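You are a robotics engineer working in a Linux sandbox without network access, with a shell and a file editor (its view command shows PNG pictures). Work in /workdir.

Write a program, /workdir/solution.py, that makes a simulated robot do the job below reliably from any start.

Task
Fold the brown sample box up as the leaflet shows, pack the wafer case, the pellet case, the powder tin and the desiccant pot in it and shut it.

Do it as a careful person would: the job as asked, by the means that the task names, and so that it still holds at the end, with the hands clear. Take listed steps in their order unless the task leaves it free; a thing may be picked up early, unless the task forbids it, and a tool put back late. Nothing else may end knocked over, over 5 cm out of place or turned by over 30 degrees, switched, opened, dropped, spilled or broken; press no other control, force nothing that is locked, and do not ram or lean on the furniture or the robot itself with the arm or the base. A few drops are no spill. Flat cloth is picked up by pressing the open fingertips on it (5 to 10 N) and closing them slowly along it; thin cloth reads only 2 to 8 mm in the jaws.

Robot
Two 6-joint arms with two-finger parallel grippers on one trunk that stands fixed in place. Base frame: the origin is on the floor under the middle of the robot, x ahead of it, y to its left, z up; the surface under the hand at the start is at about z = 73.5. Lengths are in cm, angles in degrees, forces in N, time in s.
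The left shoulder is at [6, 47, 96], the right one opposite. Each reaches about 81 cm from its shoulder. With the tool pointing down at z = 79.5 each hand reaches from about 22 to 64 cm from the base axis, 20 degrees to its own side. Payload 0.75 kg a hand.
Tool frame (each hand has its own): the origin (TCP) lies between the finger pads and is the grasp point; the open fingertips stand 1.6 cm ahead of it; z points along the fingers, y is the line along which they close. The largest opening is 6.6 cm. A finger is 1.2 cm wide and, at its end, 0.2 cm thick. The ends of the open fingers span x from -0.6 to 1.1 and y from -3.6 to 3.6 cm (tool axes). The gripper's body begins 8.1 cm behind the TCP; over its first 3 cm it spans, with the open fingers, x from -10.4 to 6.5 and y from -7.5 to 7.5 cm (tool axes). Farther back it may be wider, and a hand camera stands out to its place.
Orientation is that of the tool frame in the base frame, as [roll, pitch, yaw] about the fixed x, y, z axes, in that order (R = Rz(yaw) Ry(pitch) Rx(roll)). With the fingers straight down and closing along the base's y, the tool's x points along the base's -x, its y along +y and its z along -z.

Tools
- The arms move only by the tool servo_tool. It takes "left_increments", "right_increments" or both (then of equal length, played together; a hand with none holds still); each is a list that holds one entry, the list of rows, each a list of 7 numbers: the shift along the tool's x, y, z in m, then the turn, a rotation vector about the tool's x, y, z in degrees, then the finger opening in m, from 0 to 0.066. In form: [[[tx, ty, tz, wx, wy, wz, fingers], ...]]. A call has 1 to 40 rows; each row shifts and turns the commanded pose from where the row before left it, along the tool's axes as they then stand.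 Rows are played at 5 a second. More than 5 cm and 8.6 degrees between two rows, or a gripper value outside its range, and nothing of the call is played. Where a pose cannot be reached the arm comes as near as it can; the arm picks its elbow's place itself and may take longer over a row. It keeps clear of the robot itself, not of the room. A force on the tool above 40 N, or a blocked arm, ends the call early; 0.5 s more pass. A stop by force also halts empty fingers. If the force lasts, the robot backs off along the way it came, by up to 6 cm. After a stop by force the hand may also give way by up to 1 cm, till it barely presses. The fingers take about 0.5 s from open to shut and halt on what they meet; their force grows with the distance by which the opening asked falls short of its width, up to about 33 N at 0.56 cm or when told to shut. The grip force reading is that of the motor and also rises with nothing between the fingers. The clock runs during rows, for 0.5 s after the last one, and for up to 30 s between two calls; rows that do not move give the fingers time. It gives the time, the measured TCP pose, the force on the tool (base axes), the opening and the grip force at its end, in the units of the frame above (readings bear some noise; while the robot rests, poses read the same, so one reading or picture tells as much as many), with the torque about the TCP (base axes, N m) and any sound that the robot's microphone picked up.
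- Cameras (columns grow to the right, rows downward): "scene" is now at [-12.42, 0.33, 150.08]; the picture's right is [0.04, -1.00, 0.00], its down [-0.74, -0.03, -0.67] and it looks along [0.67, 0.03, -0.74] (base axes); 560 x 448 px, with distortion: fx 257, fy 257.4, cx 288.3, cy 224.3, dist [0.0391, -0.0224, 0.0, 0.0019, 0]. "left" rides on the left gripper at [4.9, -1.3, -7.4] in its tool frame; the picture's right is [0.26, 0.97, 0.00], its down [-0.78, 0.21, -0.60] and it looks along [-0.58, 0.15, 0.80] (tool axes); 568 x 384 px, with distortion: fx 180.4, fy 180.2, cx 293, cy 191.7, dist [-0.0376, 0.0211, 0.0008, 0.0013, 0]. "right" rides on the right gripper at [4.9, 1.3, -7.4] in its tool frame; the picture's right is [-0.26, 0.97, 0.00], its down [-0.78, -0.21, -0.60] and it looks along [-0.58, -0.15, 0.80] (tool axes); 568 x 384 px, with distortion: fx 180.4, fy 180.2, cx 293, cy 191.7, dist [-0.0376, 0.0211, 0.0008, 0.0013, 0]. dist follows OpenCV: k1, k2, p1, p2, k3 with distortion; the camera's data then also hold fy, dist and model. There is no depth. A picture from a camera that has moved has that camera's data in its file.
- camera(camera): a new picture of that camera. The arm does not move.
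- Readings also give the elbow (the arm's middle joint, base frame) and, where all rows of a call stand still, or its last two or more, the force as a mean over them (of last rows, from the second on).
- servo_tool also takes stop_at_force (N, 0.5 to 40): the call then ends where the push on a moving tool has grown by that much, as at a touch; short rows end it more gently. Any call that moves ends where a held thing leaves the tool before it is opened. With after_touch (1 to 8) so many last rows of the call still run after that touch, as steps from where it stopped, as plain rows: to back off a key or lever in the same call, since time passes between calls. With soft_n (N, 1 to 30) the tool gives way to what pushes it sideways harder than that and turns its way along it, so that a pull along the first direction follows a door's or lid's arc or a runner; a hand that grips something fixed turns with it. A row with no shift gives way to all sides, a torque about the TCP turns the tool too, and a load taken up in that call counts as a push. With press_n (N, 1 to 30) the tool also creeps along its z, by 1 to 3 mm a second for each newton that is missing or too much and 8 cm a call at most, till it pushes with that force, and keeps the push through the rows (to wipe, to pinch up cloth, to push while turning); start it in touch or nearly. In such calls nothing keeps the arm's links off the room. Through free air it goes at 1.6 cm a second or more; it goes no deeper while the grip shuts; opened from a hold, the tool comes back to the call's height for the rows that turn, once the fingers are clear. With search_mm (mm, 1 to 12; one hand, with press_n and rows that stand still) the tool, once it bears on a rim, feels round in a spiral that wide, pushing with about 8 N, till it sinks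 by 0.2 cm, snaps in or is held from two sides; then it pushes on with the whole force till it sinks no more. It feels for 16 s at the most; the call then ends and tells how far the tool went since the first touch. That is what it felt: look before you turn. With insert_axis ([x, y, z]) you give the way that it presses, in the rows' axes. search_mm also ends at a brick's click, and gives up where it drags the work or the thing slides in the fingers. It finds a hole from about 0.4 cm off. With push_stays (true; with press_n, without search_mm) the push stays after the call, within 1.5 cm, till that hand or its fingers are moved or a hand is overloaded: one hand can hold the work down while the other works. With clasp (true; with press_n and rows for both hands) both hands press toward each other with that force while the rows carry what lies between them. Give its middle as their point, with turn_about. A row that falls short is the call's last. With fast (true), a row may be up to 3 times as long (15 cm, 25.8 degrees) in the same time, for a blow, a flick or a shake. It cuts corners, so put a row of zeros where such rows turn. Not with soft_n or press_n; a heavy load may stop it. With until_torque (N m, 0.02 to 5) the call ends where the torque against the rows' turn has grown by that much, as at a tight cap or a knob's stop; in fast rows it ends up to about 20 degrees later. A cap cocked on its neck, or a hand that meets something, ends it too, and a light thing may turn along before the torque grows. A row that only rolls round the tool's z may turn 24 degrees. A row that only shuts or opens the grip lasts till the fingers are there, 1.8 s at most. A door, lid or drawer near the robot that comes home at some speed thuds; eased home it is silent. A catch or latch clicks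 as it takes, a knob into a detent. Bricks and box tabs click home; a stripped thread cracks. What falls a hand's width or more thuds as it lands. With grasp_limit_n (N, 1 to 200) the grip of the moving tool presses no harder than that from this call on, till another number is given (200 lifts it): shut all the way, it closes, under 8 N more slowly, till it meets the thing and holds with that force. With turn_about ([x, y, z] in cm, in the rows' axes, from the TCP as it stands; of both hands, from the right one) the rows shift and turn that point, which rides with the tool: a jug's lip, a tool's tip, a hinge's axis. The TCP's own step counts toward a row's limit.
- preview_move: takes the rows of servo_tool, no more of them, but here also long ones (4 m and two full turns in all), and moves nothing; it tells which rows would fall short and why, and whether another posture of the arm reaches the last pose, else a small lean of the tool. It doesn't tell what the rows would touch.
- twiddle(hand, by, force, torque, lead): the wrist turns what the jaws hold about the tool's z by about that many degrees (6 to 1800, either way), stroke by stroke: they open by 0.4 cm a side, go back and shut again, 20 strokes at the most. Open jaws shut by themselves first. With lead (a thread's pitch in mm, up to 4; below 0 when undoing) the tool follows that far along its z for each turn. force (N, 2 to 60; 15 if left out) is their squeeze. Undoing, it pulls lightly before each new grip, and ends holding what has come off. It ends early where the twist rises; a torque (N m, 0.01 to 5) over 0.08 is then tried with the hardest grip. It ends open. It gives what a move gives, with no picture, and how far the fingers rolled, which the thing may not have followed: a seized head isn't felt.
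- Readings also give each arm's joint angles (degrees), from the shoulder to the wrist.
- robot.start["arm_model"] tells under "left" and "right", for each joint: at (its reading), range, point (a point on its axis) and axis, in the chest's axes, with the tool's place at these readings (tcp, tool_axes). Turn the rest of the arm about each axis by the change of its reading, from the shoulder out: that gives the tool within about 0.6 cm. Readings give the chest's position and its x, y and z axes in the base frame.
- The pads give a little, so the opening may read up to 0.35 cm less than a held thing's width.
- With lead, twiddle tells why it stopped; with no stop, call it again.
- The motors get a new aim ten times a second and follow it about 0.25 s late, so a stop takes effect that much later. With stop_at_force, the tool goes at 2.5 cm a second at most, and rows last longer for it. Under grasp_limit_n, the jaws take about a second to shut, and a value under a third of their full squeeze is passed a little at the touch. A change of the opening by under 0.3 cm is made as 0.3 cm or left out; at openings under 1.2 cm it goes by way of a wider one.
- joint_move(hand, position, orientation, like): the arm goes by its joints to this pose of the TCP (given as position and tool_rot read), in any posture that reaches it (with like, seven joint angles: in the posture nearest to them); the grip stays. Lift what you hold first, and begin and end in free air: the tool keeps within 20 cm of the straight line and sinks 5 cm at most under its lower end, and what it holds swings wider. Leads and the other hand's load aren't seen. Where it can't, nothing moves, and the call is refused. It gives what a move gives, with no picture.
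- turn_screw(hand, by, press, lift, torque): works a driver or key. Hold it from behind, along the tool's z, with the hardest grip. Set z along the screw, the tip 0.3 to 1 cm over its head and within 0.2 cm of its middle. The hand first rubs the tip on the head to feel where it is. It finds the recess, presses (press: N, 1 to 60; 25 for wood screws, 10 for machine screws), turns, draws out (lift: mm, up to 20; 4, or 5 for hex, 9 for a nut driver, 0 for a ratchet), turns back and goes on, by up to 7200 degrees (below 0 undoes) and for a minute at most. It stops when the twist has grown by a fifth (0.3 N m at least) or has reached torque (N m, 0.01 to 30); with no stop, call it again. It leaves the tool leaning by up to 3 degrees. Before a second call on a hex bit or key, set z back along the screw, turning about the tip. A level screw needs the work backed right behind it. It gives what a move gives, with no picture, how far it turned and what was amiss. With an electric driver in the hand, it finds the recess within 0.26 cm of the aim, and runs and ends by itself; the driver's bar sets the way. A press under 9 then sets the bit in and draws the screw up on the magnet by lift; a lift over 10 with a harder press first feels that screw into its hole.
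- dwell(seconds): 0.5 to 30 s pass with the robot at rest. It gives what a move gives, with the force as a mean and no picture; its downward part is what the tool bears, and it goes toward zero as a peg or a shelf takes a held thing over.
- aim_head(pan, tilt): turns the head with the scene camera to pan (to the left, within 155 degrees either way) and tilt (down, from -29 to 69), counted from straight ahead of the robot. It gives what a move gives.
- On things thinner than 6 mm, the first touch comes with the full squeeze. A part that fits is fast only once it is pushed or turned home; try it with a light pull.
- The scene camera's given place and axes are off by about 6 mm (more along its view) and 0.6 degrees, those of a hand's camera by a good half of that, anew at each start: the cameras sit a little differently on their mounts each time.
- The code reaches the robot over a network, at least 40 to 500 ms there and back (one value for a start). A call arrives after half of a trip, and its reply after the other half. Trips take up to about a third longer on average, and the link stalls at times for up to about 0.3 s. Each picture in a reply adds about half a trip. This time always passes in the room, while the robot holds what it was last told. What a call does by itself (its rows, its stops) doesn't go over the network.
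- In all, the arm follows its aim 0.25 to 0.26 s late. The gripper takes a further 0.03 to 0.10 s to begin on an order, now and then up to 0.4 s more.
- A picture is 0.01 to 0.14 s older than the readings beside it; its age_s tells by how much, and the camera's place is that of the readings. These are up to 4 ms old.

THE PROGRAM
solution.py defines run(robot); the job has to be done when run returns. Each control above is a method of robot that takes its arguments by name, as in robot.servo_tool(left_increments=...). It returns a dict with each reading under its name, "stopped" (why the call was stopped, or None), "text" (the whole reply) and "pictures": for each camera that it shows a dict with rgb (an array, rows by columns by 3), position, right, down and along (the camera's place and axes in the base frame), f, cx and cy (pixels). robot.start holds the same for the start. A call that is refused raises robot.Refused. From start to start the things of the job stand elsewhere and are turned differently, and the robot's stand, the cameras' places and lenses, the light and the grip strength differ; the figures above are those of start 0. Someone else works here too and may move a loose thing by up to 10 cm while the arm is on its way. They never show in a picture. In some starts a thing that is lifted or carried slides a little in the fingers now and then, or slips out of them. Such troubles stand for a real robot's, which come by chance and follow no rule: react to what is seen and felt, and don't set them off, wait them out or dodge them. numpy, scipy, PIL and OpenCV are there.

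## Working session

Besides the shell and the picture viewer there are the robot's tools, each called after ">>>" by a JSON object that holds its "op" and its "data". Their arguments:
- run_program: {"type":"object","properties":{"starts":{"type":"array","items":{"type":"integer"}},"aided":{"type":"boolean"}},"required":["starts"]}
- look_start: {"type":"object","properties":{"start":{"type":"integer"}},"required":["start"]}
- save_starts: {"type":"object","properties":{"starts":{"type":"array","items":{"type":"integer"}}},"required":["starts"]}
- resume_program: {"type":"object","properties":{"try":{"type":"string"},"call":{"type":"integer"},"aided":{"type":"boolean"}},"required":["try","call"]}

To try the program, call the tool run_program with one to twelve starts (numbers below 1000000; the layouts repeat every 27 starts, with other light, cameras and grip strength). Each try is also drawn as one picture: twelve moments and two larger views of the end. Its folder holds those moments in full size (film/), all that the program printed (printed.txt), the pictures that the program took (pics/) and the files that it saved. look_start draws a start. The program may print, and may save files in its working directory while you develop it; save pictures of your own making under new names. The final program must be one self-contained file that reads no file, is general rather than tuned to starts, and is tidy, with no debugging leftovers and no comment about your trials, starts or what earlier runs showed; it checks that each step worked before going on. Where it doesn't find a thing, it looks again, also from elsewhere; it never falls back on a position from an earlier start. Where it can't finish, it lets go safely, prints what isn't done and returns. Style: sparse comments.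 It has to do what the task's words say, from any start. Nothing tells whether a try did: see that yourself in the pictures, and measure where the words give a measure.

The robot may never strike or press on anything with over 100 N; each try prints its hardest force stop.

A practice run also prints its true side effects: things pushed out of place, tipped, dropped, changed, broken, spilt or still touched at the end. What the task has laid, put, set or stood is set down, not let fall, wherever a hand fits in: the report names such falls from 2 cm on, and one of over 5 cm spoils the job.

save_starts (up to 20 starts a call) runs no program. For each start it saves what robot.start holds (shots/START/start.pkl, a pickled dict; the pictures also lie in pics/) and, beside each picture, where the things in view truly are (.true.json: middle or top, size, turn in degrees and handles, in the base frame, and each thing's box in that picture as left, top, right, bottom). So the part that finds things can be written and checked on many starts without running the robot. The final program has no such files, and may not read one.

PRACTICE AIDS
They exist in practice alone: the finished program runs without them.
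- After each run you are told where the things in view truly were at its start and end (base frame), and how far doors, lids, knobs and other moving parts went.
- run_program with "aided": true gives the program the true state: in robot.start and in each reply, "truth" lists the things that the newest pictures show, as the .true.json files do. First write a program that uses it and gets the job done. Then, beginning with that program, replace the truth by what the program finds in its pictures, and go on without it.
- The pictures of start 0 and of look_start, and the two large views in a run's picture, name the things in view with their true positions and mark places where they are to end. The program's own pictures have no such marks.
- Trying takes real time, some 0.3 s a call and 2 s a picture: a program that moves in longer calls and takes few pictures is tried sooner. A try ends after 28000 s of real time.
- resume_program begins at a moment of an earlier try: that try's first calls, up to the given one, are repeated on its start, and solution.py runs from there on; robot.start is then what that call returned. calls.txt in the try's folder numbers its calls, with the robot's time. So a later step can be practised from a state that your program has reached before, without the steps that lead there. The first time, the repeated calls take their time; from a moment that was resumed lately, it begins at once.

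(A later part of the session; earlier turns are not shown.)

```bash
cd /workdir && cat eye.py; cat mk2.py; cat xr.py; cat sl.sh r.sh f2.sh; ls
```

```text
# ---------------------------------------------------------------- seeing the box

class Head:
    """Carries the scene camera; its `error` is laid out like an arm's."""
    name, q = 'scene', None

    def __init__(self):
        self.error = np.zeros(18)

    def place(self, q, error=None):
        return np.zeros(3), np.eye(3)


class View:
    """A picture, sorted into card (1), bare surroundings (-1) and what the dark robot may hide (0)."""

    def __init__(self, picture, holder):
        self.holder, self.q = holder, holder.q
        self.lens = np.array([[picture['f'], 0, picture['cx']], [0, picture.get('fy', picture['f']), picture['cy']], [0, 0, 1.]])
        self.dist = np.array(picture.get('dist', [0] * 5), float)
        p, R = holder.place(self.q, np.zeros(18))
        axes = Rotation.from_matrix(np.array([picture[k] for k in ('right', 'down', 'along')]).T).as_matrix()
        self.mount = R.T @ (picture['position'] - p), R.T @ axes
        rgb = cv2.GaussianBlur(picture['rgb'].astype(np.float32), (0, 0), .7)
        bright = rgb[rgb.mean(2) >= .75 * np.percentile(rgb.mean(2), 92)] + 1
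        warmth = bright[:, 0] / bright[:, 2]
        self.rgb = rgb / np.median(bright[warmth < 1.12 * np.percentile(warmth, 20)], 0)
        red, blue = self.rgb[..., 0], self.rgb[..., 2]
        self.brown = red - blue
        card = (self.brown > .115 * (red + blue)) & (self.brown > .07)
        self.sort = np.where(card, 1., np.where(self.rgb.mean(2) > .5, -1., 0.)).astype(np.float32)
        self.aim()

    def pose(self, error):
        p, R = self.holder.place(self.q, error)
        return p + R @ (self.mount[0] + error[6:9]), R @ turn(error[9:12]) @ self.mount[1]

    def aim(self):
        self.eye, self.axes = self.pose(self.holder.error)

    def project(self, points):
        x, y, z = np.moveaxis((np.asarray(points) - self.eye) @ self.axes, -1, 0)
        x, y = (np.clip(a / np.maximum(z, 1e-3), -3, 3) for a in (x, y))
        k1, k2, p1, p2, k3 = self.dist
        r = x * x + y * y
        k = 1 + (k1 * r + k2 * r * r + k3 * r ** 3) * (r < 5)
        x, y = x * k + 2 * p1 * x * y + p2 * (r + 2 * x * x), y * k + 2 * p2 * x * y + p1 * (r + 2 * y * y)
        return np.stack([x, y], -1) * self.lens.diagonal()[:2] + self.lens[:2, 2]

    def rays(self, pixels):
        flat = cv2.undistortPoints(np.asarray(pixels, float).reshape(-1, 1, 2), self.lens, self.dist)[:, 0]
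        return np.c_[flat, np.ones(len(flat))] @ self.axes.T

    @staticmethod
    def sample(image, pixels):
        return cv2.remap(image, pixels.astype(np.float32), None, cv2.INTER_LINEAR)

    def plan(self, centre, half, scale):
        """The picture laid on the level plane through `centre`, and where each of its pixels lies."""
        x, y = np.meshgrid(*[np.arange(-h, h + scale / 2, scale) for h in half], indexing='ij')
        spots = np.stack([x, y, 0 * x], -1) + centre
        return self.sample(self.rgb, self.project(spots)), spots

    def grid(self, centre, radius=36):
        """Rays towards the surroundings of a point, and the signed area of card that each one sees."""
        scale = np.linalg.norm(centre - self.eye) / self.lens[0, 0]
        step = int(np.clip(.6 / scale, 2, 6))
        v, u = np.mgrid[:self.sort.shape[0]:step, :self.sort.shape[1]:step].reshape(2, -1)
        rays, sort = unit(self.rays(np.c_[u, v])), self.sort[v, u]
        near = (np.linalg.norm(np.cross(rays, centre - self.eye), axis=1) < radius) & (sort != 0)
        return rays[near], sort[near] * (step * scale) ** 2

    def outline(self, box, radius):
        """Compares the box's outline with the picture, within `radius` cm.

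        Gives how far the edge lies outside each point (pixels), the weight of that, how it changes with
        the box's pose and creases and with the camera's pose, and which points should have been seen."""
        frames = box.frames()
        R, origin = (np.array(a)[RIM_PANEL] for a in zip(*frames.values()))
        points, along, middle = (np.einsum('nij,nj->ni', R, a) for a in (RIM, RIM_ALONG, RIM_MIDDLE))
        out = unit(np.cross(points + origin - self.eye, along))
        out *= np.sign(np.sum(out * (points - middle), 1))[:, None]
        points += origin + R[:, :, 2] * CARD / 2 * np.sign(np.sum(out * R[:, :, 2], 1))[:, None]
        pixels = self.project(points)
        keep = ((pixels > 5) & (pixels < np.array(self.sort.shape[::-1]) - 6)).all(1)
        keep &= ~box.hides(self.eye, points + .15 * out - self.eye) & ~box.hides(self.eye, points + .6 * out - self.eye)
        if not keep.any():
            return None
        points, along, out, pixels, panel = (a[keep] for a in (points, along, out, pixels, RIM_PANEL))
        normal = unit((self.project(points + .01 * along) - pixels) @ [[0, 1], [-1, 0]])
        scale = np.sum((self.project(points + .01 * out) - pixels) * normal, 1) / .01
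        normal, scale = normal * np.sign(scale)[:, None], np.abs(scale)
        span = np.maximum(radius * scale, 2)

        steps = np.linspace(-1, 1, 41)
        line = pixels[:, None] + (span[:, None] * steps)[..., None] * normal[:, None]
        width = np.maximum(span / 20, 1)[:, None, None] * normal[:, None]
        drop = self.sample(self.brown, line - width) - self.sample(self.brown, line + width)
        inside, outside = (self.sample(self.sort, line + k * (width + 2 * normal[:, None])) for k in (-1, 1))
        drop *= (inside > .3) & (outside < -.3)
        best = (drop * (1 - .5 * steps ** 2)).argmax(1)
        drop = np.maximum(drop - .7 * drop[np.arange(len(best)), best, None], 0) * (np.abs(np.arange(41) - best[:, None]) < 12)
        found = drop.max(1) > .012
        offset = span * (drop @ steps) / (drop.sum(1) + 1e-9)
        weight = found / (1 + (offset / np.maximum(span / 3, 1)) ** 2) / (1 + (.15 * scale) ** 2 + (span / 4) ** 2)

        pull = out * scale[:, None]
        by_box = [pull[:, 0], pull[:, 1], np.radians(np.cross(points - box.at(0, 0), pull)[:, 2])]
        for name, carried in zip(CREASES, CARRIES[panel].T):
            (S, origin), (_, point, axis, _) = frames[name], PANELS[name]
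            by_box.append(carried * np.radians(np.cross((points - origin) @ S - [*point, 0], pull @ S) @ [*axis, 0]))
        by_camera = -np.c_[pull, np.radians(np.cross(points - self.eye, pull))]
        due = (inside[:, 20] != 0) & (outside[:, 20] != 0)
        return offset, weight, np.array(by_box).T, by_camera, due, found & (np.abs(offset) < 1 + .25 * scale)

    def sensitivity(self):
        """How the camera's place and axes change with the errors of what holds it."""
        poses = [self.pose(self.holder.error + step) for step in np.eye(18) * .01]
        return np.array([[*(eye - self.eye), *rotvec(axes @ self.axes.T)] for eye, axes in poses]).T / .01


class Eyes:
    """Follows the box in the pictures, and learns the errors of the arms and cameras from the flat blank."""

    DOUBT = np.tile([1, 1, 1, 3, 3, 3, .35, .35, .35, .35, .35, .35, .5, .5, .5, .4, .4, .4], (3, 1))
    DOUBT[2, 6:12] = .7
    JITTER = np.array([.05, .05, .05, .1, .1, .1, .4])

    def __init__(self, body):
        self.robot, self.head = body.robot, Head()
        self.holders = [*body.arms, self.head]
        self.knowledge = np.diag(self.DOUBT.ravel() ** -2)

    def take(self, *holders):
        return [View(self.robot.camera(camera=h.name)['pictures'][h.name], h) for h in holders]

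    def fit(self, box, views, radii, loose=(), learn=False):
        """Refines the box and its `loose` creases on its outline; gives the share that the pictures bear out."""
        n = 3 + len(CREASES)
        angles = np.array([box.angle[name] for name in CREASES])
        x = start = np.r_[box.pose, angles, np.ravel([h.error for h in self.holders])]
        doubt = np.where(angles == 0, 1e-3, [5 if name in loose else .5 for name in CREASES])
        prior = block_diag(np.diag(np.r_[5, 5, 10, doubt] ** -2), self.knowledge * (1 if learn else 1e6))
        for radius in radii:
            H, g, seen = prior.copy(), prior @ (start - x), np.zeros(2)
            for view in views:
                compared = view.outline(box, radius)
                if compared is None:
                    continue
                offset, weight, by_box, by_camera, due, met = compared
                A = np.zeros((len(offset), len(x) + 1))
                A[:, :n], A[:, -1] = by_box, offset
                if learn:
                    first = n + 18 * self.holders.index(view.holder)
                    A[:, first:first + 18] = by_camera @ view.sensitivity()
                C = np.c_[by_camera, np.ones(len(offset))] * self.JITTER
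                WA, WC = A.T * weight, C.T * weight
                M = WA @ A - WA @ C @ np.linalg.solve(WC @ C + np.eye(7), WC @ A)
                H, g, seen = H + M[:-1, :-1], g + M[:-1, -1], seen + [(due & met).sum(), due.sum()]
            x = x + np.linalg.solve(H, g)
            box.pose = x[:3]
            box.angle.update(zip(CREASES, np.where(angles == 0, 0, x[3:n])))
            if learn:
                for holder, error in zip(self.holders, x[n:].reshape(3, 18)):
                    holder.error = error
                for view in views:
                    view.aim()
        if learn:
            self.knowledge = np.linalg.inv(np.linalg.inv(H)[n:, n:])
        return seen[0] / (seen[1] + 20)

    def sight_fingers(self, arm, views):
        """Refines a hand camera's mount from the ends of the open fingers, which are dark in all pictures."""
        view, light = views[0], np.max([v.rgb.mean(2) for v in views], 0)
        p, R = arm.place(view.q)
        x, z = np.meshgrid(np.arange(-.9, 1.6, .03), np.arange(-.5, 3.5, .03))
        for y in -3.3, 3.3:
            dark = view.sample(light, view.project(p + np.stack([x, 0 * x + y, z], -1) @ R.T)) < .5
            end = z[dark].max(initial=0)
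            if not .3 < end < 3.3:
                continue
            seen = np.array([x[dark & (z > end - .5)].mean(), y, end])
            ray = seen - R.T @ (view.eye - p)
            across = np.eye(3) - np.outer(unit(ray), unit(ray))
            H, first = np.zeros((3, 54)), 18 * self.holders.index(arm) + 6
            H[:, first:first + 6] = across @ np.c_[np.eye(3), np.radians(np.cross(np.eye(3), ray)).T] / .04
            self.knowledge = self.knowledge + H.T @ H
            change = np.linalg.solve(self.knowledge, H.T @ across @ (TIP + [0, y, 0] - seen) / .04)
            for holder, error in zip(self.holders, change.reshape(3, 18)):
                holder.error = holder.error + error
            view.aim()
            p, R = arm.place(view.q)

    def choose(self, box, views, states):
        """Folds the box to whichever of these states, or its present one, covers the card in the pictures best."""
        states = [{name: box.angle[name] for name in states[0]}] + states
        moving = [n for n in PANELS if set(states[0]) & set(lineage(n))]
        score = np.r_[2., np.zeros(len(states) - 1)]
        for view in views:
            rays, area = view.grid(box.at(0, 0))
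            free = ~box.hides(view.eye, rays, set(PANELS) - set(moving))
            rays, area = rays[free], area[free]
            score += [area @ box.hides(view.eye, rays, moving, **state) for state in states]
        box.angle.update(states[score.argmax()])

    def follow(self, box, views, doubts=(), least=.55):
        """Brings the box up to date if it is about where it was; each doubt lists states that creases may be in."""
        new, loose = Box(*box.pose, box.lid, box.angle), [name for states in doubts for name in states[0]]
        self.fit(new, views, (3, 2, 1.2), loose)
        for radii in (2, 1.2, .7), (1.2, .7, .4, .25):
            new.angle = dict(box.angle)
            for states in doubts:
                self.choose(new, views, states)
            share = self.fit(new, views, radii, loose)
        if share > least:
            box.pose, box.angle = new.pose, new.angle
        return share > least

    def search(self, view, known, states):
        """Finds the box anywhere on the table in a scene picture: flat, or as it is `known`, or in one of the states."""
        rays, area = view.grid(np.array([45., 0, TABLE]), 62)
        spots = view.eye + rays * ((TABLE - view.eye[2]) / rays[:, 2:])
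        count, labels, stats, _ = cv2.connectedComponentsWithStats((view.sort > 0).astype(np.uint8))
        pixel = view.project(spots).round().astype(int)
        blob = labels[pixel[:, 1], pixel[:, 0]] * (spots[:, 0] < 72)
        middle = spots[blob == 1 + np.bincount(blob, minlength=count + 1)[1:].argmax()].mean(0)

        def guess(yaw, lid, angle):
            box = Box(*middle[:2], yaw, lid, angle)
            box.pose[:2] += (middle - spots[box.hides(view.eye, rays)].mean(0))[:2]
            return box

        def overlap(box):
            return area @ box.hides(view.eye, rays)
        kinds = [(known.lid, {**known.angle, **state}) for state in [{}, *states]] if known else [(1, None), (-1, None)]
        yaws = known.pose[2] + np.arange(-64, 65, 8) if known else range(-90, 90, 8)
        boxes = [max((guess(yaw, *kind) for yaw in yaws), key=overlap) for kind in kinds]
        for box in boxes:
            self.fit(box, [view], (3, 2, 1.2, .8))
        return max(boxes, key=overlap)


# ---------------------------------------------------------------- seeing the things to pack

# Length, width (none if round), height, and the top's lightness, redness and greenness with their leeway.
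THINGS = {'pellet case': (4.8, 3.6, 1.8, (.62, -.5, -.08), (.35, .32, .2)),
          'desiccant pot': (3.6, None, 2., (.8, .55, -.06), (.35, .36, .14)),
          'wafer case': (4.6, 4.6, 1.8, (.42, 0, 0), (.28, .14, .1)),
          'powder tin': (4.4, None, 2., (.95, 0, 0), (.25, .12, .08))}
LABEL = np.array([.95, 0, 0])


def find_thing(view, box, name, centre, half, avoid=(), scale=.1):
    """The best match for a thing's top within `half` cm of `centre`: how good it is, its place and its turn."""
    length, width, height, colour, leeway = THINGS[name]
    image, spots = view.plan([*centre[:2], TABLE + height], np.add(half, 6), scale)
    x, y = np.meshgrid(*[np.arange(-round(6 / scale), round(6 / scale) + 1) * scale] * 2, indexing='ij')
    radius = np.hypot(x, y)

    def mean(values, zone):
        return cv2.filter2D(values.astype(np.float32), -1, zone / zone.sum())
    grads = [cv2.Sobel(image, -1, dy, dx) / 8 / scale for dx, dy in ((1, 0), (0, 1))]
    xx, yy, xy = (np.sum(a * b, 2) for a, b in ((grads[0],) * 2, (grads[1],) * 2, grads))
    field = np.array([xx - yy, 2 * xy]) / (xx + yy + .06 ** 2)
    tint = image @ np.array([[1 / 3, 1, -.5], [1 / 3, 0, 1], [1 / 3, -1, -.5]], np.float32)
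    card = box.hides(view.eye, spots.reshape(-1, 3) - view.eye).reshape(spots.shape[:2])
    clutter = (tint[..., 1] > .07) & (mean(card, radius < 1.2) < .01)
    trust = 1 / (1 + (mean(clutter, np.abs(radius - 4.7) < 1.2) / .22) ** 2)
    trust *= np.interp(np.linalg.norm(spots[..., :2], axis=2), (79, 88), (1, .5))
    trust *= (np.abs(spots[..., :2] - centre[:2]) <= half).all(2)
    for spot in avoid:
        trust *= np.linalg.norm(spots[..., :2] - spot[:2], axis=2) > 3.3

    def misfit(zone, expected):
        return np.sum(((mean(tint, zone) - expected) / leeway) ** 4, 2)
    label = misfit(radius < .9, .8 * LABEL + .2 * np.array(colour))
    best = 0., None, 0.
    for yaw in range(0, 90 if width == length else 180, round(50 * scale)) if width else [0]:
        if width:
            a, b = np.abs(x * cos(yaw) + y * sin(yaw)) - length / 2, np.abs(y * cos(yaw) - x * sin(yaw)) - width / 2
            depth, normal = -np.maximum(a, b), yaw + 90 * (b > a)
        else:
            depth, normal = length / 2 - radius, atan2(y, x)
        edge = np.exp(-(depth / (1.1 * scale)) ** 2)
        shape = sum(cv2.filter2D(f, -1, edge * k(2 * normal) / edge.sum()) for f, k in zip(field, (cos, sin)))
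        score = trust * shape / (1 + (label + misfit(np.abs(depth - .4) < .2, colour)) / 2)
        at = np.unravel_index(score.argmax(), score.shape)
        if score[at] > best[0]:
            best = score[at], spots[at], yaw
    return best


def bare_table(view):
    """Spots on the table, how far the bare top reaches around each, and the x of the table's near edge."""
    image, spots = view.plan([45, 0, TABLE], (27, 72), .5)
    bare = (image.mean(2) > .72) & (np.ptp(image, axis=2) < .13)
    room = cv2.distanceTransform(np.pad(bare, 1).astype(np.uint8), cv2.DIST_L2, 5)[1:-1, 1:-1] * .5
    edge = np.percentile(spots[(room > 1.2).argmax(0), 0, 0][np.abs(spots[0, :, 1]) < 45], 30) - 1.2
    return spots.reshape(-1, 3), room.ravel(), edge
"""mk2.py [RUN STAGE] ; env STOP=stage ; 'clean' builds without dev"""
import sys,pickle,base64,glob,py_compile,os,zlib
src=''.join(open('/workdir/'+f).read() for f in('core.py','geo.py','eye.py','job.py')); res=None
def key(s): return tuple(int(x) if x.lstrip('-').isdigit() else x for x in s.split(',')) if s else None
if len(sys.argv)>2:
    run=glob.glob('/workdir/runs/'+sys.argv[1]+'*')[0]
    with open(run+'/stages.pkl','rb') as f:
        while True:
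            st=pickle.load(f)
            if st['stage']==key(sys.argv[2]): break
    res=base64.b64encode(zlib.compress(pickle.dumps(st))); print('resume',run,'call',st['n'])
if sys.argv[1:]!=['clean']: src+=open('/workdir/dev2.py').read()+'\nRESUME=%r\nSTOP=%r\n'%(res,key(os.environ.get('STOP')))
if os.environ.get('X'): src+=open('/workdir/'+os.environ['X']).read()
open('/workdir/solution.py','w').write(src); py_compile.compile('/workdir/solution.py',doraise=True)

_until2=Job.until
def until2(self,step,*a):
    if STATE.get('skip')==(step.__name__,*a):
        for arm in self.body.arms: arm.read(self.robot.start); arm.halted()
        self.box.angle.update(front=50,top=45,inner=60); self.doubts=[FRONT]; self.part(); self.look()
    return _until2(self,step,*a)
Job.until=until2
#!/bin/bash
# sl.sh FILE [pattern] [width]
grep -aE "${2:-^(STEP|FAIL|END|CRASH|#|Trace)}" $1 | sed 's/  */ /g; s/\[ /[/g; s/ \]/]/g' | cut -c1-${3:-130}
#!/bin/bash
# r.sh RUN from to : log lines by call number
awk -v a=$2 -v b=$3 '{n=($1=="STEP")?$(NF-2):$2; if(n+0>=a&&n+0<=b&&$0!~/^# [0-9.]+ [0-9.]+ stops so far[^|]*$/)print}' runs/$1*/log.txt | sed 's/  */ /g; s/\[ /[/g; s/ \]/]/g; s/\. / /g; s/\.\]/]/g' | cut -c1-${4:-135}
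#!/bin/bash
# f2.sh RUN from to [arm]
./r.sh $1 $2 $3 170 | grep -aE "^ :|LOOK|^#| ${4:-r} aim" | sed 's/^ *//; s/ z [-0-9. ]*$//; s/push \[[^]]*\] //; s/^\([0-9]*\) [0-9.]* [lr] aim/\1/; s/: the force on the tool.*/ FORCE/; s/: the held thing.*/ LEFT/' | cut -c1-125 | tr '\n' '~' | sed 's/~: [0-9]*/ =>/g' | tr '~' '\n'
__pycache__
armfit.py
ba.pkl
ba.py
cal1.pkl
cal1.py
cal2.py
calib.pkl
calib2.pkl
cam.py
core.py
core_ctx10.py
core_ctx6.py
core_ctx7.py
dev.py
dev0.py
dev2.py
dev_ctx6.py
e.py
ed.py
exp1.py
exp10.py
exp11.py
exp12.py
exp2.py
exp3.py
exp4.py
exp5.py
exp6.py
exp7.py
exp8.py
exp9.py
eye.py
eye_ctx10.py
eye_ctx7.py
eye_ctx8.py
f.sh
f2.sh
feas.py
fit0.py
fold.py
fold_ctx6.py
fr1.py
fr2.py
geo.py
gf.sh
grid.py
job.py
job0.py
job_ctx10.py
job_ctx8.py
job_ctx9.py
kin.py
kin0.py
lay.py
lg.sh
lib.py
lib0.py
mk.py
mk.sh
mk2.py
mock.py
mosaic.py
pics
pin.py
plot.py
pv.py
pv2.py
r.sh
rch.py
runs
sh4.py
shape.py
sheet.py
shots
sim.py
sim2.py
sl.sh
solution.py
start0
stiff.py
t1.py
t2.py
t3.py
t4.py
t5.py
t6.py
t7.py
tr.sh
two.sh
v
x1.py
x2.py
x3.py
xr.py
```

```bash
cd /workdir && cat dev2.py; ls runs | tail -14; for s in 113 116 119; do echo == $s; ./sl.sh runs/045_start$s*/log.txt 'STEP.*(flap|raise_back|shut_lid)' 200; done
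```

```text
# ---- dev helpers
import pickle,os,base64,time,traceback
np.set_printoptions(precision=2, suppress=True, linewidth=200)
STD = ('time','left_','right_','chest','head pan','left joints','right joints')
TRUTH={}; STATE=dict(n=0,t=0,local=False,J=None)
def say(*a):
    with open('log.txt','a') as f: print(*a,file=f)
def short(n): return n.replace('near ','n').replace('far ','f').replace('front ear','FE').replace('back ear','BE').replace('side','S').replace('wing','W')
def true_angles():
    lid=STATE['J'].box.lid; out={}
    for n in CREASES:
        w=n.split(); k=' '.join(w[1:]) if len(w)>1 else n
        r='brown sample box '+((('left ','right ')[(w[0]=='far')==(lid>0)]) if len(w)>1 else '')+{'front':'front wall','top':'wall top','inner':'inner wall','back':'back wall','flap':'lid flap','wing':'lid wing'}.get(k,k)
        if r in TRUTH: out[n]=TRUTH[r]['now']
    return out
def grab(o):
    for t in o.get('truth') or []: TRUTH[t['name']]=dict(t,t=STATE['n'])
_call=Body.call
def call(self,control,**k):
    STATE['n']+=1; o=_call(self,control,**k); grab(o); STATE['t']=o['time']
    ex=' | '.join(l for l in o['text'].split('\n') if l.strip() and not l.startswith(STD+('stops so far',)))[:170]
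    if ex and control!='joint_move': say('#',STATE['n'],o['time'],ex)
    if o.get('stopped') or STATE.get('was'): say('#',STATE['n'],'forces',STATE.get('F'),'->',[a.force.round(0) for a in self.arms])
    STATE['was']=o.get('stopped'); STATE['F']=[a.force.round(0) for a in self.arms]
    for a in self.arms:
        if a.name+'_increments' in k:
            p,R=a.aimed(); b=STATE['J'].box
            say(' .',STATE['n'],'%.1f'%o['time'],a.name[0],'aim',(p-b.at(0,0))@b.axes if b else p,'err',(a.tip()-p)@(b.axes if b else np.eye(3)),'push',a.push.round(0),'F',a.force.round(0),'gap',a.opening,a.grip,'z',*['%.2f'%(a.tip(TIP+[0,y*a.opening/2,0])[2]-TABLE) for y in(-1,1)])
    if STATE['J'].box and TRUTH:
        A=true_angles(); L=STATE.get('A',{}); ch=['%s=%.0f'%(short(n),a) for n,a in A.items() if abs(a-L.get(n,0))>2.5]
        if ch: say(' :',STATE['n'],*ch); STATE['A']={**L,**{n:a for n,a in A.items() if abs(a-L.get(n,0))>2.5}}
    return o
Body.call=call
def _take(self,*holders):
    out=[]
    for h in holders:
        STATE['n']+=1; o=self.robot.camera(camera=h.name); out.append(View(o['pictures'][h.name],h)); grab(o); b=STATE['J'].box
        if not STATE['local']:
            with open('views.pkl','ab') as f: pickle.dump(dict(name=h.name,n=STATE['n'],q=h.q,error=h.error,truth=list(TRUTH.values()),gap=getattr(h,'opening',0),box=b and (b.pose,b.lid,dict(b.angle)),doubts=STATE['J'].doubts),f)
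    return out
Eyes.take=_take
_fit=Eyes.fit
def fit(self,*a,**k): STATE['share']=s=_fit(self,*a,**k); return s
Eyes.fit=fit
_follow=Eyes.follow
def follow(self,box,views,*a,**k):
    ok=_follow(self,box,views,*a,**k); t=TRUTH.get('brown sample box'); J=STATE['J']
    if t and J.box:
        A=true_angles(); d=box.pose-[*t['centre'][:2],t['yaw']]; d[2]=(d[2]+90)%180-90
        say('LOOK',STATE['n'],len(views),'%.2f'%STATE['share'],box.pose.round(1),'d',d.round(1),*['%s=%.0f/%.0f'%(short(n),box.angle[n],A[n]) for n in A if abs(box.angle[n]-A[n])>4 or any(n in s[0] for s in J.doubts)])
    else: say('LOOK',STATE['n'],len(views),'%.2f'%STATE['share'],box.pose.round(1),*['%s=%.0f'%(short(n),box.angle[n]) for n in CREASES if any(n in s[0] for s in J.doubts)])
    return ok
Eyes.follow=follow
_find=find_thing
def find_thing(view,box,name,*a,**k):
    s,p,yaw=r=_find(view,box,name,*a,**k); t=TRUTH.get(name)
    say('FIND' if view.q is not None else ' find',STATE['n'],name[:3],'%.2f'%s,p if p is None else p[:2].round(1),*(['d',(p-t['centre']).round(1)] if t and p is not None else []))
    return r
def logged(name):
    f=getattr(Job,name)
    def g(self,*a,**k):
        say('STEP',name,*[x for x in a if isinstance(x,(str,int))],'call',STATE['n'],'t',STATE['t'])
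        try: r=f(self,*a,**k)
        except Failed as e: say('FAIL',name,str(e)[:110]); raise
        if r is False: say('FAIL',name,'check')
        return r
    g.__name__=name; setattr(Job,name,g)
for n in'calibrate pinch_up make_room fold_side fold_ears lock_front fold_wing fold_lid_flap tuck_ears pack park raise_back shut_lid regroup'.split(): logged(n)
_until=Job.until
def until(self,step,*a):
    k=(step.__name__,*a)
    if STATE.get('skip') and k!=STATE['skip']: return True
    STATE['skip']=None
    if STOP and k==STOP: raise SystemExit
    if not STATE['local']:
        with open('stages.pkl','ab') as f: pickle.dump(dict(stage=k,n=STATE['n'],arms=[vars(x) for x in self.body.arms],clicks=self.body.clicks,head=self.eyes.head.error,box=self.box and vars(self.box),
            job={x:v for x,v in vars(self).items() if x in('doubts','edge','spots','yaws','packed','mistaken')},table=getattr(self,'table',None) and self.table[1].astype(np.float16),truth=TRUTH,tilt=self.robot.start.get('head pan, tilt')),f)
    return _until(self,step,*a)
Job.until=until
def run(robot):
    STATE['local']=robot.local is True; J=STATE['J']=Job(robot); grab(robot.start)
    if STATE['local']:
        def cheated(name,state):
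            f=getattr(Job,name)
            def g(self,*a):
                if name!='roll_front': f(self,*a)
                else: self.move((self.fore,[Way(self.box.at(3.5,-7.33,12),self.along(self.fore,0),3)]))
                for k,v in state.items(): robot.cheat(k,v)
                robot.plastic()
            setattr(Job,name,g)
        def sf(self,arm,started,*where):
            self.pinch_up(arm,9,*where); self.part()
            for k,v in started.items(): robot.cheat(k,v)
            robot.plastic(); self.look(started); return True
        Job.start_flap=sf
        cheated('roll_front',{'near side':90,'far side':90,'near front ear':90,'far front ear':90,'front':90,'top':90,'inner':90})
    if RESUME:
        import zlib; st=pickle.loads(zlib.decompress(base64.b64decode(RESUME))); STATE.update(skip=st['stage'],n=st['n']); TRUTH.update(st['truth'])
        for a,v in zip(J.body.arms,st['arms']): vars(a).update(v)
        J.body.clicks=st['clicks']; J.eyes.head.error=st['head']; vars(J).update(st['job']); b=st['box']; J.box=Box(*b['pose'],b['lid'],b['angle']); J.fore,J.aft=(J.body.right,J.body.left)[::J.box.lid]
        x,y=np.meshgrid(np.arange(-27,27.1,.5)+45,np.arange(-72,72.1,.5),indexing='ij'); J.table=(np.stack([x,y,0*x+TABLE],-1).reshape(-1,3),st['table'],J.edge)
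    try: J.run()
    except SystemExit: pass
    except Exception: say('CRASH',traceback.format_exc()[-900:]); print('CRASH')
    if J.box and TRUTH: say('END',STATE['t'],*['%s=%.0f'%(short(n),a) for n,a in true_angles().items()],*['%s%s'%(n[:3],((np.array(TRUTH[n]['centre'])-J.box.at(0,0))@J.box.axes).round(1)) for n in THINGS if n in TRUTH])
043_start77
044_start66
045_start109
045_start110
045_start111
045_start113
045_start114
045_start116
045_start117
045_start118
045_start119
045_start121
045_start122
045_start123
== 113
STEP fold_lid_flap call 335 t 613.1
STEP raise_back call 440 t 799.7
STEP shut_lid call 453 t 835.0
STEP shut_lid call 468 t 866.9
STEP shut_lid call 490 t 909.1
STEP shut_lid call 506 t 943.3
STEP shut_lid call 522 t 977.2
STEP shut_lid call 530 t 989.3
STEP shut_lid call 538 t 1001.5
== 116
STEP fold_lid_flap call 359 t 695.8
STEP raise_back call 458 t 891.0
STEP shut_lid call 471 t 928.8
STEP shut_lid call 486 t 963.1
STEP shut_lid call 508 t 1009.1
STEP shut_lid call 530 t 1054.2
STEP shut_lid call 538 t 1067.8
STEP shut_lid call 546 t 1081.6
STEP shut_lid call 554 t 1095.3
== 119
STEP fold_lid_flap call 300 t 554.6
STEP raise_back call 392 t 728.5
STEP shut_lid call 405 t 764.6
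```

```bash
cd /workdir && ./r.sh 045_start113 453 475 200
```

```text
LOOK 453 3 0.91 [43 -4.9 2] d [-0.2 -0.1 -0] back=32/8 lid=8/9 nFE=84/90 nBE=84/88 fFE=82/90
STEP shut_lid call 453 t 835.0
  454 838.9 r aim [-0 -6.5 5.1] err [0.09 -0.31 -0.09] push [-0 2 -16] F [1 0 19] gap 0.0 18.6 z 5.01 5.01
  455 846.1 l aim [-2 0.25 12.37] err [-0.3 -0.25 -0.74] push [0 -1 -1] F [1 -1 4] gap 0.0 17.5 z 11.63 11.63
 : 455 top=90 inner=89 lid=48
  456 848.8 r aim [1.5 -5.95 15.56] err [-0.21 -0.41 -0.18] push [0 0 0] F [-7 -6 -0] gap 6.61 0.0 z 14.71 16.04
 : 456 back=90 fBE=90
  457 849.8 l aim [-2 -0.66 11.01] err [-0.15 0.06 -0.93] push [0 -1 -1] F [-5 7 4] gap 0.0 17.5 z 10.08 10.08
 : 457 lid=58
  458 851.8 r aim [1.5 -6.41 9.93] err [-0.14 -0.07 -0.23] push [0 0 -2] F [1 2 4] gap 6.61 0.0 z 9.02 10.36
 : 458 lid=63
  459 855.4 l aim [1.5 8.1 3.6] err [0.09 0 -0.7] push [0 -1 0] F [-6 4 3] gap 0.0 17.4 z 2.90 2.90
  460 858.0 l aim [1.5 8.1 3.6] err [0.98 0.8 -0.74] push [0 -2 0] F [0 6 2] gap 0.0 17.1 z 2.86 2.86
  460 858.0 r aim [1.5 -4.35 8.88] err [1.09 -2.01 -0.81] push [-0 2 -3] F [7 -5 0] gap 3.95 23.3 z 6.96 9.18
 : 460 back=86 lid=79 flap=46
  461 859.8 r aim [1.5 -4.84 6.04] err [1.08 -1.84 -0.72] push [-0 2 -3] F [1 -8 4] gap 3.95 23.0 z 3.95 6.69
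 : 461 lid=87
  462 861.8 r aim [1.5 -5.88 6.46] err [0.65 -1.58 -0.64] push [0 0 -4] F [-8 -10 2] gap 4.38 3.1 z 5.86 5.78
 : 462 lid=90 flap=-5
  463 863.5 r aim [1.5 -5.59 5.04] err [1.03 -2.13 0.22] push [0 0 -8] F [-7 -12 22] gap 3.5 3.7 z 5.31 5.23
 : 463 flap=-8
  464 865.3 l aim [-0 16 11] err [-0.12 0.07 -0.65] push [0 0 0] F [6 -4 -4] gap 0.0 17.8 z 10.35 10.35
  464 865.3 r aim [-0 -10 13] err [-0.22 -0.28 -0.61] push [0 0 0] F [9 6 -2] gap 3.36 0.1 z 12.41 12.37
 : 464 back=49 lid=51 flap=14
  465 866.9 l aim [-1.96 30 12] err [-0.26 0.02 -0.36] push [0 0 0] F [6 -3 -4] gap 0.0 17.6 z 11.64 11.64
  465 866.9 r aim [-3.41 -12 12] err [0.02 -0.22 -0.38] push [0 0 0] F [7 4 -3] gap 3.36 0.1 z 11.01 12.24
LOOK 468 3 0.88 [43.1 -3.4 -0.4] d [-0.3 -0.1 -0.4] back=46/49 lid=49/51 flap=85/14 nFE=84/90 nBE=84/88 fFE=83/90 fBE=84/89
STEP shut_lid call 468 t 866.9
  469 870.9 r aim [0 -6.5 5.1] err [0.15 -0.21 -0.24] push [0 2 -16] F [4 2 18] gap 0.0 17.2 z 4.86 4.86
 : 469 fBE=86
  470 879.2 l aim [-2 0.25 12.37] err [0.45 -1.02 4.22] push [-0 -1 -1] F [-9 14 31] gap 0.0 18.7 z 16.59 16.59
 : 470 top=93 lid=62 flap=17 nBE=100 fW=88
  471 882.0 r aim [1.5 -5.95 15.56] err [0.2 -0.81 -0.39] push [0 0 0] F [-7 -7 1] gap 6.58 0.1 z 14.50 15.83
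 : 471 back=37 lid=73 flap=-3 nBE=88 nW=87
  472 883.0 l aim [-2 -0.66 11.01] err [0.5 0.52 -0.47] push [-0 -1 -1] F [-5 8 6] gap 0.0 19.4 z 10.54 10.54
 : 472 lid=76 flap=-28
  473 884.9 r aim [1.5 -6.41 9.93] err [0.31 -0.36 -0.21] push [0 0 -2] F [4 2 4] gap 6.61 0.0 z 9.02 10.40
 : 473 back=24 lid=79 flap=-8
  474 888.5 l aim [1.5 8.1 3.6] err [-0.09 0 -0.69] push [-0 -1 0] F [-5 4 4] gap 0.0 19.1 z 2.91 2.91
 : 474 flap=9
  475 890.7 l aim [1.5 8.1 3.6] err [-0.35 -0.23 -0.7] push [-0 -2 0] F [-4 4 3] gap 0.0 18.9 z 2.90 2.90
  475 890.7 r aim [1.5 -4.35 8.88] err [-0.54 -0.16 -0.99] push [0 2 -3] F [9 5 -4] gap 3.25 0.0 z 6.98 8.80
 : 475 back=31 lid=50
```

```bash
cd /workdir && for s in 109 110 111 113 114 116 118 119 121 122; do n=$(grep -a 'STEP shut_lid' runs/045_start$s*/log.txt | head -1 | awk '{print $4}'); echo "== $s"; grep -aE "^LOOK.* flap=" runs/045_start$s*/log.txt | head -3 | tail -1| sed 's/  */ /g' | cut -c1-120;  ./r.sh 045_start$s $((n+5)) $((n+8)) 200 | grep -aE "^ :|$((n+7)) " | sed 's/push \[[^]]*\] //' | cut -c1-120; done
```

```text
== 109
LOOK 343 3 0.96 [ 44.8 -16.1 0.9] d [ 0.4 0.4 -0.1] top=87/93 inner=92/86 flap=55/56 fFE=81/90
 : 437 lid=65
  439 971.8 l aim [1.5 8.1 3.6] err [-0.01 0.28 -0.58] F [-4 5 2] gap 0.0 25.6 z 3.02 3.02
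  439 971.8 r aim [1.5 -4.35 8.88] err [-0.23 -0.32 -1.32] F [8 3 -3] gap 3.27 0.4 z 6.64 8.48
 : 439 back=86 lid=79 flap=96
 : 440 lid=85 flap=103
== 110
LOOK 321 3 0.95 [ 44.6 -16.5 2. ] d [0.6 0.5 0. ] flap=52/54 nFE=84/90 fFE=83/90
 : 412 lid=63
  414 911.8 l aim [1.5 8.1 3.6] err [-0.02 0.1 -0.51] F [-5 7 3] gap 0.0 19.1 z 3.09 3.09
  414 911.8 r aim [1.5 -4.35 8.88] err [-0.08 -0.52 -0.9] F [7 2 -2] gap 3.31 0.5 z 7.04 8.91
 : 414 back=86 lid=76 flap=93
 : 415 lid=84
== 111
LOOK 336 3 0.96 [ 44.9 -15.8 1.7] d [-0. -0.2 -0.3] flap=59/60 nFE=84/90 fFE=82/90
 : 425 lid=63
  427 970.0 l aim [1.5 8.1 3.6] err [-0.2 0.09 -0.53] F [-4 6 3] gap 0.0 21.5 z 3.07 3.07
  427 970.0 r aim [1.5 -4.35 8.88] err [-0.16 -0.41 -1.17] F [9 2 -3] gap 3.26 1.0 z 6.79 8.62
 : 427 back=86 lid=77 flap=95
 : 428 lid=85 flap=100
== 113
LOOK 468 3 0.88 [43.1 -3.4 -0.4] d [-0.3 -0.1 -0.4] back=46/49 lid=49/51 flap=85/14 nFE=84/90 nBE=84/88 fFE=83/90 fBE=84
 : 458 lid=63
  460 858.0 l aim [1.5 8.1 3.6] err [0.98 0.8 -0.74] F [0 6 2] gap 0.0 17.1 z 2.86 2.86
  460 858.0 r aim [1.5 -4.35 8.88] err [1.09 -2.01 -0.81] F [7 -5 0] gap 3.95 23.3 z 6.96 9.18
 : 460 back=86 lid=79 flap=46
 : 461 lid=87
== 114
LOOK 358 3 0.97 [ 44.8 -15.6 -1.2] d [-0.3 -0.3 -0.2] flap=56/57 nFE=84/90 fFE=82/90
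 : 447 lid=64
  449 951.3 l aim [1.5 8.1 3.6] err [0.13 0.18 -0.13] F [-7 7 3] gap 0.0 24.1 z 3.47 3.47
  449 951.3 r aim [1.5 -4.35 8.88] err [-0.32 -0.51 -1.44] F [8 2 -2] gap 3.35 0.7 z 6.49 8.38
 : 449 back=88 lid=77 flap=95
 : 450 lid=85 flap=104
== 116
LOOK 486 3 0.89 [43.3 -2.8 -1.6] d [0.3 0.3 0.4] top=88/93 inner=92/86 back=47/49 lid=50/52 flap=85/17 nFE=84/90 nBE=84/
 : 476 lid=63
  478 953.0 l aim [1.5 8.1 3.6] err [1.04 0.98 -0.65] F [-8 13 4] gap 0.0 18.9 z 2.95 2.95
  478 953.0 r aim [1.5 -4.35 8.88] err [1.11 -1.93 -0.68] F [8 -4 1] gap 3.56 7.4 z 7.20 9.19
 : 478 back=86 lid=78 flap=42
 : 479 lid=87
== 118
LOOK 369 3 0.96 [ 44.7 -16.2 2. ] d [ 0.7 -0.1 -1. ] flap=55/57 fFE=81/90
 : 469 lid=64
  471 924.2 l aim [1.5 8.1 3.6] err [0.15 -0.04 -0.48] F [-7 8 3] gap 0.0 17.0 z 3.12 3.12
  471 924.2 r aim [1.5 -4.35 8.88] err [-0.14 -0.37 -1.12] F [8 2 -2] gap 3.3 1.0 z 6.83 8.69
 : 471 back=86 lid=78 flap=100
 : 472 lid=85 flap=105
== 119
LOOK 327 3 0.96 [ 45.2 -16.9 0.6] d [ 0.1 -0.1 -0.4] flap=53/55 fFE=80/90
 : 410 lid=64
# 412 788.4 stopped in row 8 (right hand): the held thing left the tool; the commanded pose is now the measured one
# 412 forces [array([-6., 5., 4]), array([1., 1., 3])] -> [array([1., 0., -0]), array([3., 1., 1])]
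  412 788.4 l aim [1.5 8.1 3.6] err [0.07 0.02 -0.92] F [1 0 -0] gap 0.0 17.7 z 2.68 2.68
  412 788.4 r aim [1.5 -4.35 8.88] err [0.16 -0.26 -0.38] F [3 1 1] gap 3.37 0.7 z 7.54 9.46
 : 412 back=85 lid=74 flap=97
== 121
LOOK 325 3 0.97 [ 44.7 -16.3 1.4] d [0.1 0.4 0.4] flap=54/55 nFE=84/90 fFE=81/90
 : 408 lid=64
  410 819.7 l aim [1.5 8.1 3.6] err [-0.32 0.22 -0.38] F [-6 7 3] gap 0.0 16.6 z 3.22 3.22
  410 819.7 r aim [1.5 -4.35 8.88] err [-0.29 -0.57 -0.92] F [6 1 -2] gap 3.26 1.0 z 7.04 8.88
 : 410 back=87 lid=75 flap=89
 : 411 lid=84 flap=100
== 122
LOOK 298 3 0.96 [ 44.7 -16.1 2.4] d [ 0. 0.1 -0.6] top=88/81 inner=92/98 flap=53/55 nFE=84/90 fFE=84/90
 : 392 lid=63
# 394 966.3 stopped in row 8 (right hand): the held thing left the tool; the commanded pose is now the measured one
# 394 forces [array([-6., 5., 4]), array([-0., 1., 3])] -> [array([1., -0., -0]), array([-1., -1., 0])]
  394 966.3 l aim [1.5 8.1 3.6] err [0.14 0.17 -0.58] F [1 -0 -0] gap 0.0 25.0 z 3.02 3.02
  394 966.3 r aim [1.5 -4.35 8.88] err [0.1 -0.59 -1.1] F [-1 -1 0] gap 3.32 0.3 z 6.86 8.71
 : 394 back=86 lid=76 flap=90 nBE=89
 : 395 flap=92
```

```bash
cd /workdir && for s in 117 123 113 118 121; do ./sl.sh runs/045_start$s*/log.txt 'STEP.*(lock_front|fold_wing 1)' 200 | head -3 | tr '\n' ';'; echo; done; ./f2.sh 045_start117 196 214 | tail -32
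```

```text
STEP lock_front call 162 t 341.4;STEP lock_front call 214 t 447.3;STEP lock_front call 232 t 485.9;
STEP lock_front call 145 t 282.1;STEP lock_front call 196 t 377.6;STEP lock_front call 214 t 414.6;
STEP lock_front call 140 t 259.1;STEP lock_front call 199 t 360.9;STEP fold_wing 1 call 220 t 412.6;
STEP lock_front call 139 t 267.6;STEP lock_front call 187 t 356.6;STEP fold_wing 1 call 208 t 410.2;
STEP lock_front call 145 t 281.2;STEP lock_front call 194 t 373.3;STEP fold_wing 1 call 215 t 426.1;
# 196 414.3 stopped in row 2 (right hand) LEFT
# 196 forces [array([-3., 3., 1]), array([2., 2., 1])] -> [array([-1., 2., 2]), array([7., 6., -0])]
196 [3.5 -6.5 0.9] err [0.75 -0.03 1.49] F [7 6 -0] gap 2.62 1.5 => top=70 inner=80 fS=87 fFE=90
# 197 forces [array([-1., 2., 2]), array([7., 6., -0])] -> [array([-5., 10., 19]), array([-8., -10., 0])]
197 [3.5 -6.5 0.9] err [0.8 0.03 1.49] F [-8 -10 0] gap 2.7 3.2 => front=89
198 [3.5 -7.33 1.7] err [0.8 0.11 1.08] F [9 4 -10] gap 0.84 23.6 => top=72 inner=108
199 [3.5 -7.33 0.8] err [0.88 0.05 1.54] F [-0 -4 25] gap 0.86 23.5
200 [3.5 -7.33 1.7] err [0.77 -0.01 0.99] F [4 -1 -8] gap 0.84 23.5
201 [3.5 -7.33 0.8] err [0.8 -0.02 1.49] F [0 -3 27] gap 0.86 23.7
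202 [3.5 -7.33 1.7] err [0.79 -0.03 0.99] F [3 -1 -8] gap 0.86 23.6
203 [3.5 -7.33 0.8] err [0.85 0.04 1.58] F [2 -1 27] gap 0.86 23.7
204 [3.5 -7.33 1.7] err [0.73 0.05 1.08] F [2 -2 -9] gap 0.86 23.4
205 [3.5 -7.33 0.8] err [0.88 0.06 1.54] F [3 -1 24] gap 0.86 24.0
206 [3.5 -7.33 8] err [0.14 0.32 1.09] F [-1 0 -5] gap 3.0 0.0 => front=51 top=42 inner=62 fS=76 fFE=81
207 [-0.29 -12 12] err [0.25 0.37 1.51] F [7 4 -1] gap 3.0 0.0 => nS=78 nFE=80
209 [-0.29 -12 12] err [0.05 0.34 1.46] F [6 3 -2] gap 3.0 0.1
LOOK 214 3 0.94 [41.8 -6.5 -5.5] d [-0.2 -0.4 -0.5] front=52/51 top=45/42 inner=60/62 nS=78/78 nFE=85/80 fS=78/76
```

```bash
cd /workdir && ./f2.sh 045_start117 188 196 | grep -v forces | tail -12; echo; ./f2.sh 045_start123 172 190 | grep -v forces; echo; ./f2.sh 045_start123 172 190 l | grep -v forces | head -20
```

```text
LOOK 189 3 0.86 [41.6 -6.3 -6.3] d [-0.1 -0.3 -0.3] front=47/48 top=45/40 inner=23/10 nS=70/91 fS=78/76
190 [3.5 -19 7] err [0.31 0.05 0.43] F [1 -0 3] gap 6.59 0.0
191 [3.5 -6.77 5.28] err [0.29 -0.01 0.24] F [-6 -5 4] gap 6.02 0.5 => front=84 top=56 inner=14 fFE=98
192 [3.5 -6.58 3.84] err [0.28 -0.11 0.1] F [-5 -3 5] gap 6.04 0.7 => top=80 inner=21 fS=87 fFE=102
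193 [3.5 -6.8 3.07] err [0.34 0.04 0.55] F [-6 -2 10] gap 5.09 1.8 => front=78 inner=37 fS=92 fFE=98
194 [3.5 -6.68 2.25] err [0.36 0.01 0.96] F [-10 -3 14] gap 3.29 2.5 => front=86 top=47 inner=84
# 195 412.9 stopped in row 1 (right hand) LEFT
195 [3.5 -6.5 0.9] err [0.36 -0 1.77] F [2 2 1] gap 3.29 2.4 => top=51
# 196 414.3 stopped in row 2 (right hand) LEFT
196 [3.5 -6.5 0.9] err [0.75 -0.03 1.49] F [7 6 -0] gap 2.62 1.5 => top=70 inner=80 fS=87 fFE=90

LOOK 172 3 0.85 [42.2 -5.9 -6.2] d [0.6 -0 -0.2] front=48/49 top=44/43 inner=22/7 nS=81/91 fS=78/75
173 [3.5 -19 7] err [0.17 0.11 -0] F [-0 0 2] gap 6.6 0.1
174 [3.5 -6.77 5.28] err [0.24 0.15 -0.13] F [-5 -4 3] gap 6.04 0.1 => front=89 top=58 inner=9 fFE=106
175 [3.5 -6.58 3.84] err [0.27 0.01 -0.12] F [-4 -3 6] gap 6.07 1.5 => top=83 inner=14 fS=90 fFE=110
176 [3.5 -6.8 3.07] err [0.32 0.3 0.75] F [-9 -5 19] gap 5.02 0.4 => front=86 top=87 inner=20 fFE=105
177 [3.5 -6.68 2.25] err [0.38 0.35 1.1] F [-10 -4 21] gap 3.3 3.6 => front=90 top=52 inner=74
# 178 346.9 stopped in row 2 (right hand) LEFT
178 [3.5 -6.5 0.9] err [0.36 -0.13 0.19] F [6 6 -1] gap 2.64 1.8 => top=82 fFE=90
179 [3.5 -6.5 0.9] err [0.39 -0.1 0.24] F [7 3 -2] gap 2.71 3.1
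180 [3.5 -7.33 1.7] err [0.31 -0.03 0.43] F [4 0 -9] gap 0.82 21.1 => top=70 inner=110
181 [3.5 -7.33 0.8] err [0.38 -0.1 0.44] F [3 -1 19] gap 0.86 20.2
182 [3.5 -7.33 1.7] err [0.48 0.19 0.57] F [8 2 -10] gap 0.86 21.0
183 [3.5 -7.33 0.8] err [0.46 -0.09 0.4] F [-3 -7 19] gap 0.86 20.7
184 [3.5 -7.33 1.7] err [0.41 -0.01 0.35] F [2 -1 -9] gap 0.82 20.5
185 [3.5 -7.33 0.8] err [0.39 -0.08 0.45] F [2 -3 18] gap 0.86 20.6
186 [3.5 -7.33 1.7] err [0.35 -0.02 0.3] F [4 -0 -11] gap 0.82 21.5
187 [3.5 -7.33 0.8] err [0.37 -0.14 0.45] F [3 -2 20] gap 0.86 20.4
188 [3.5 -7.33 8] err [-0.08 0.38 0.95] F [1 1 -4] gap 3.0 0.0 => front=51 top=44 inner=64 fS=80 fFE=82
189 [-0.95 -12 12] err [0.11 0.35 1.09] F [7 3 -1] gap 3.0 0.0 => nS=79 nFE=80

LOOK 172 3 0.85 [42.2 -5.9 -6.2] d [0.6 -0 -0.2] front=48/49 top=44/43 inner=22/7 nS=81/91 fS=78/75 => front=89 top=58 inner=9 fFE=106 => top=83 inner=14 fS=90 fFE=110 => front=86 top=87 inner=20 fFE=105 => front=90 top=52 inner=74
# 178 346.9 stopped in row 2 (right hand) LEFT
179 [-8.15 0.52 0.6] err [0.13 0.01 0.21] F [-3 4 16] gap 0.2 28.2 => top=70 inner=110 => front=51 top=44 inner=64 fS=80 fFE=82
190 [-8.1 3 9] err [0.15 -0.15 0.4] F [5 -8 -3] gap 3.0 0.0 => nS=79 nFE=80
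```

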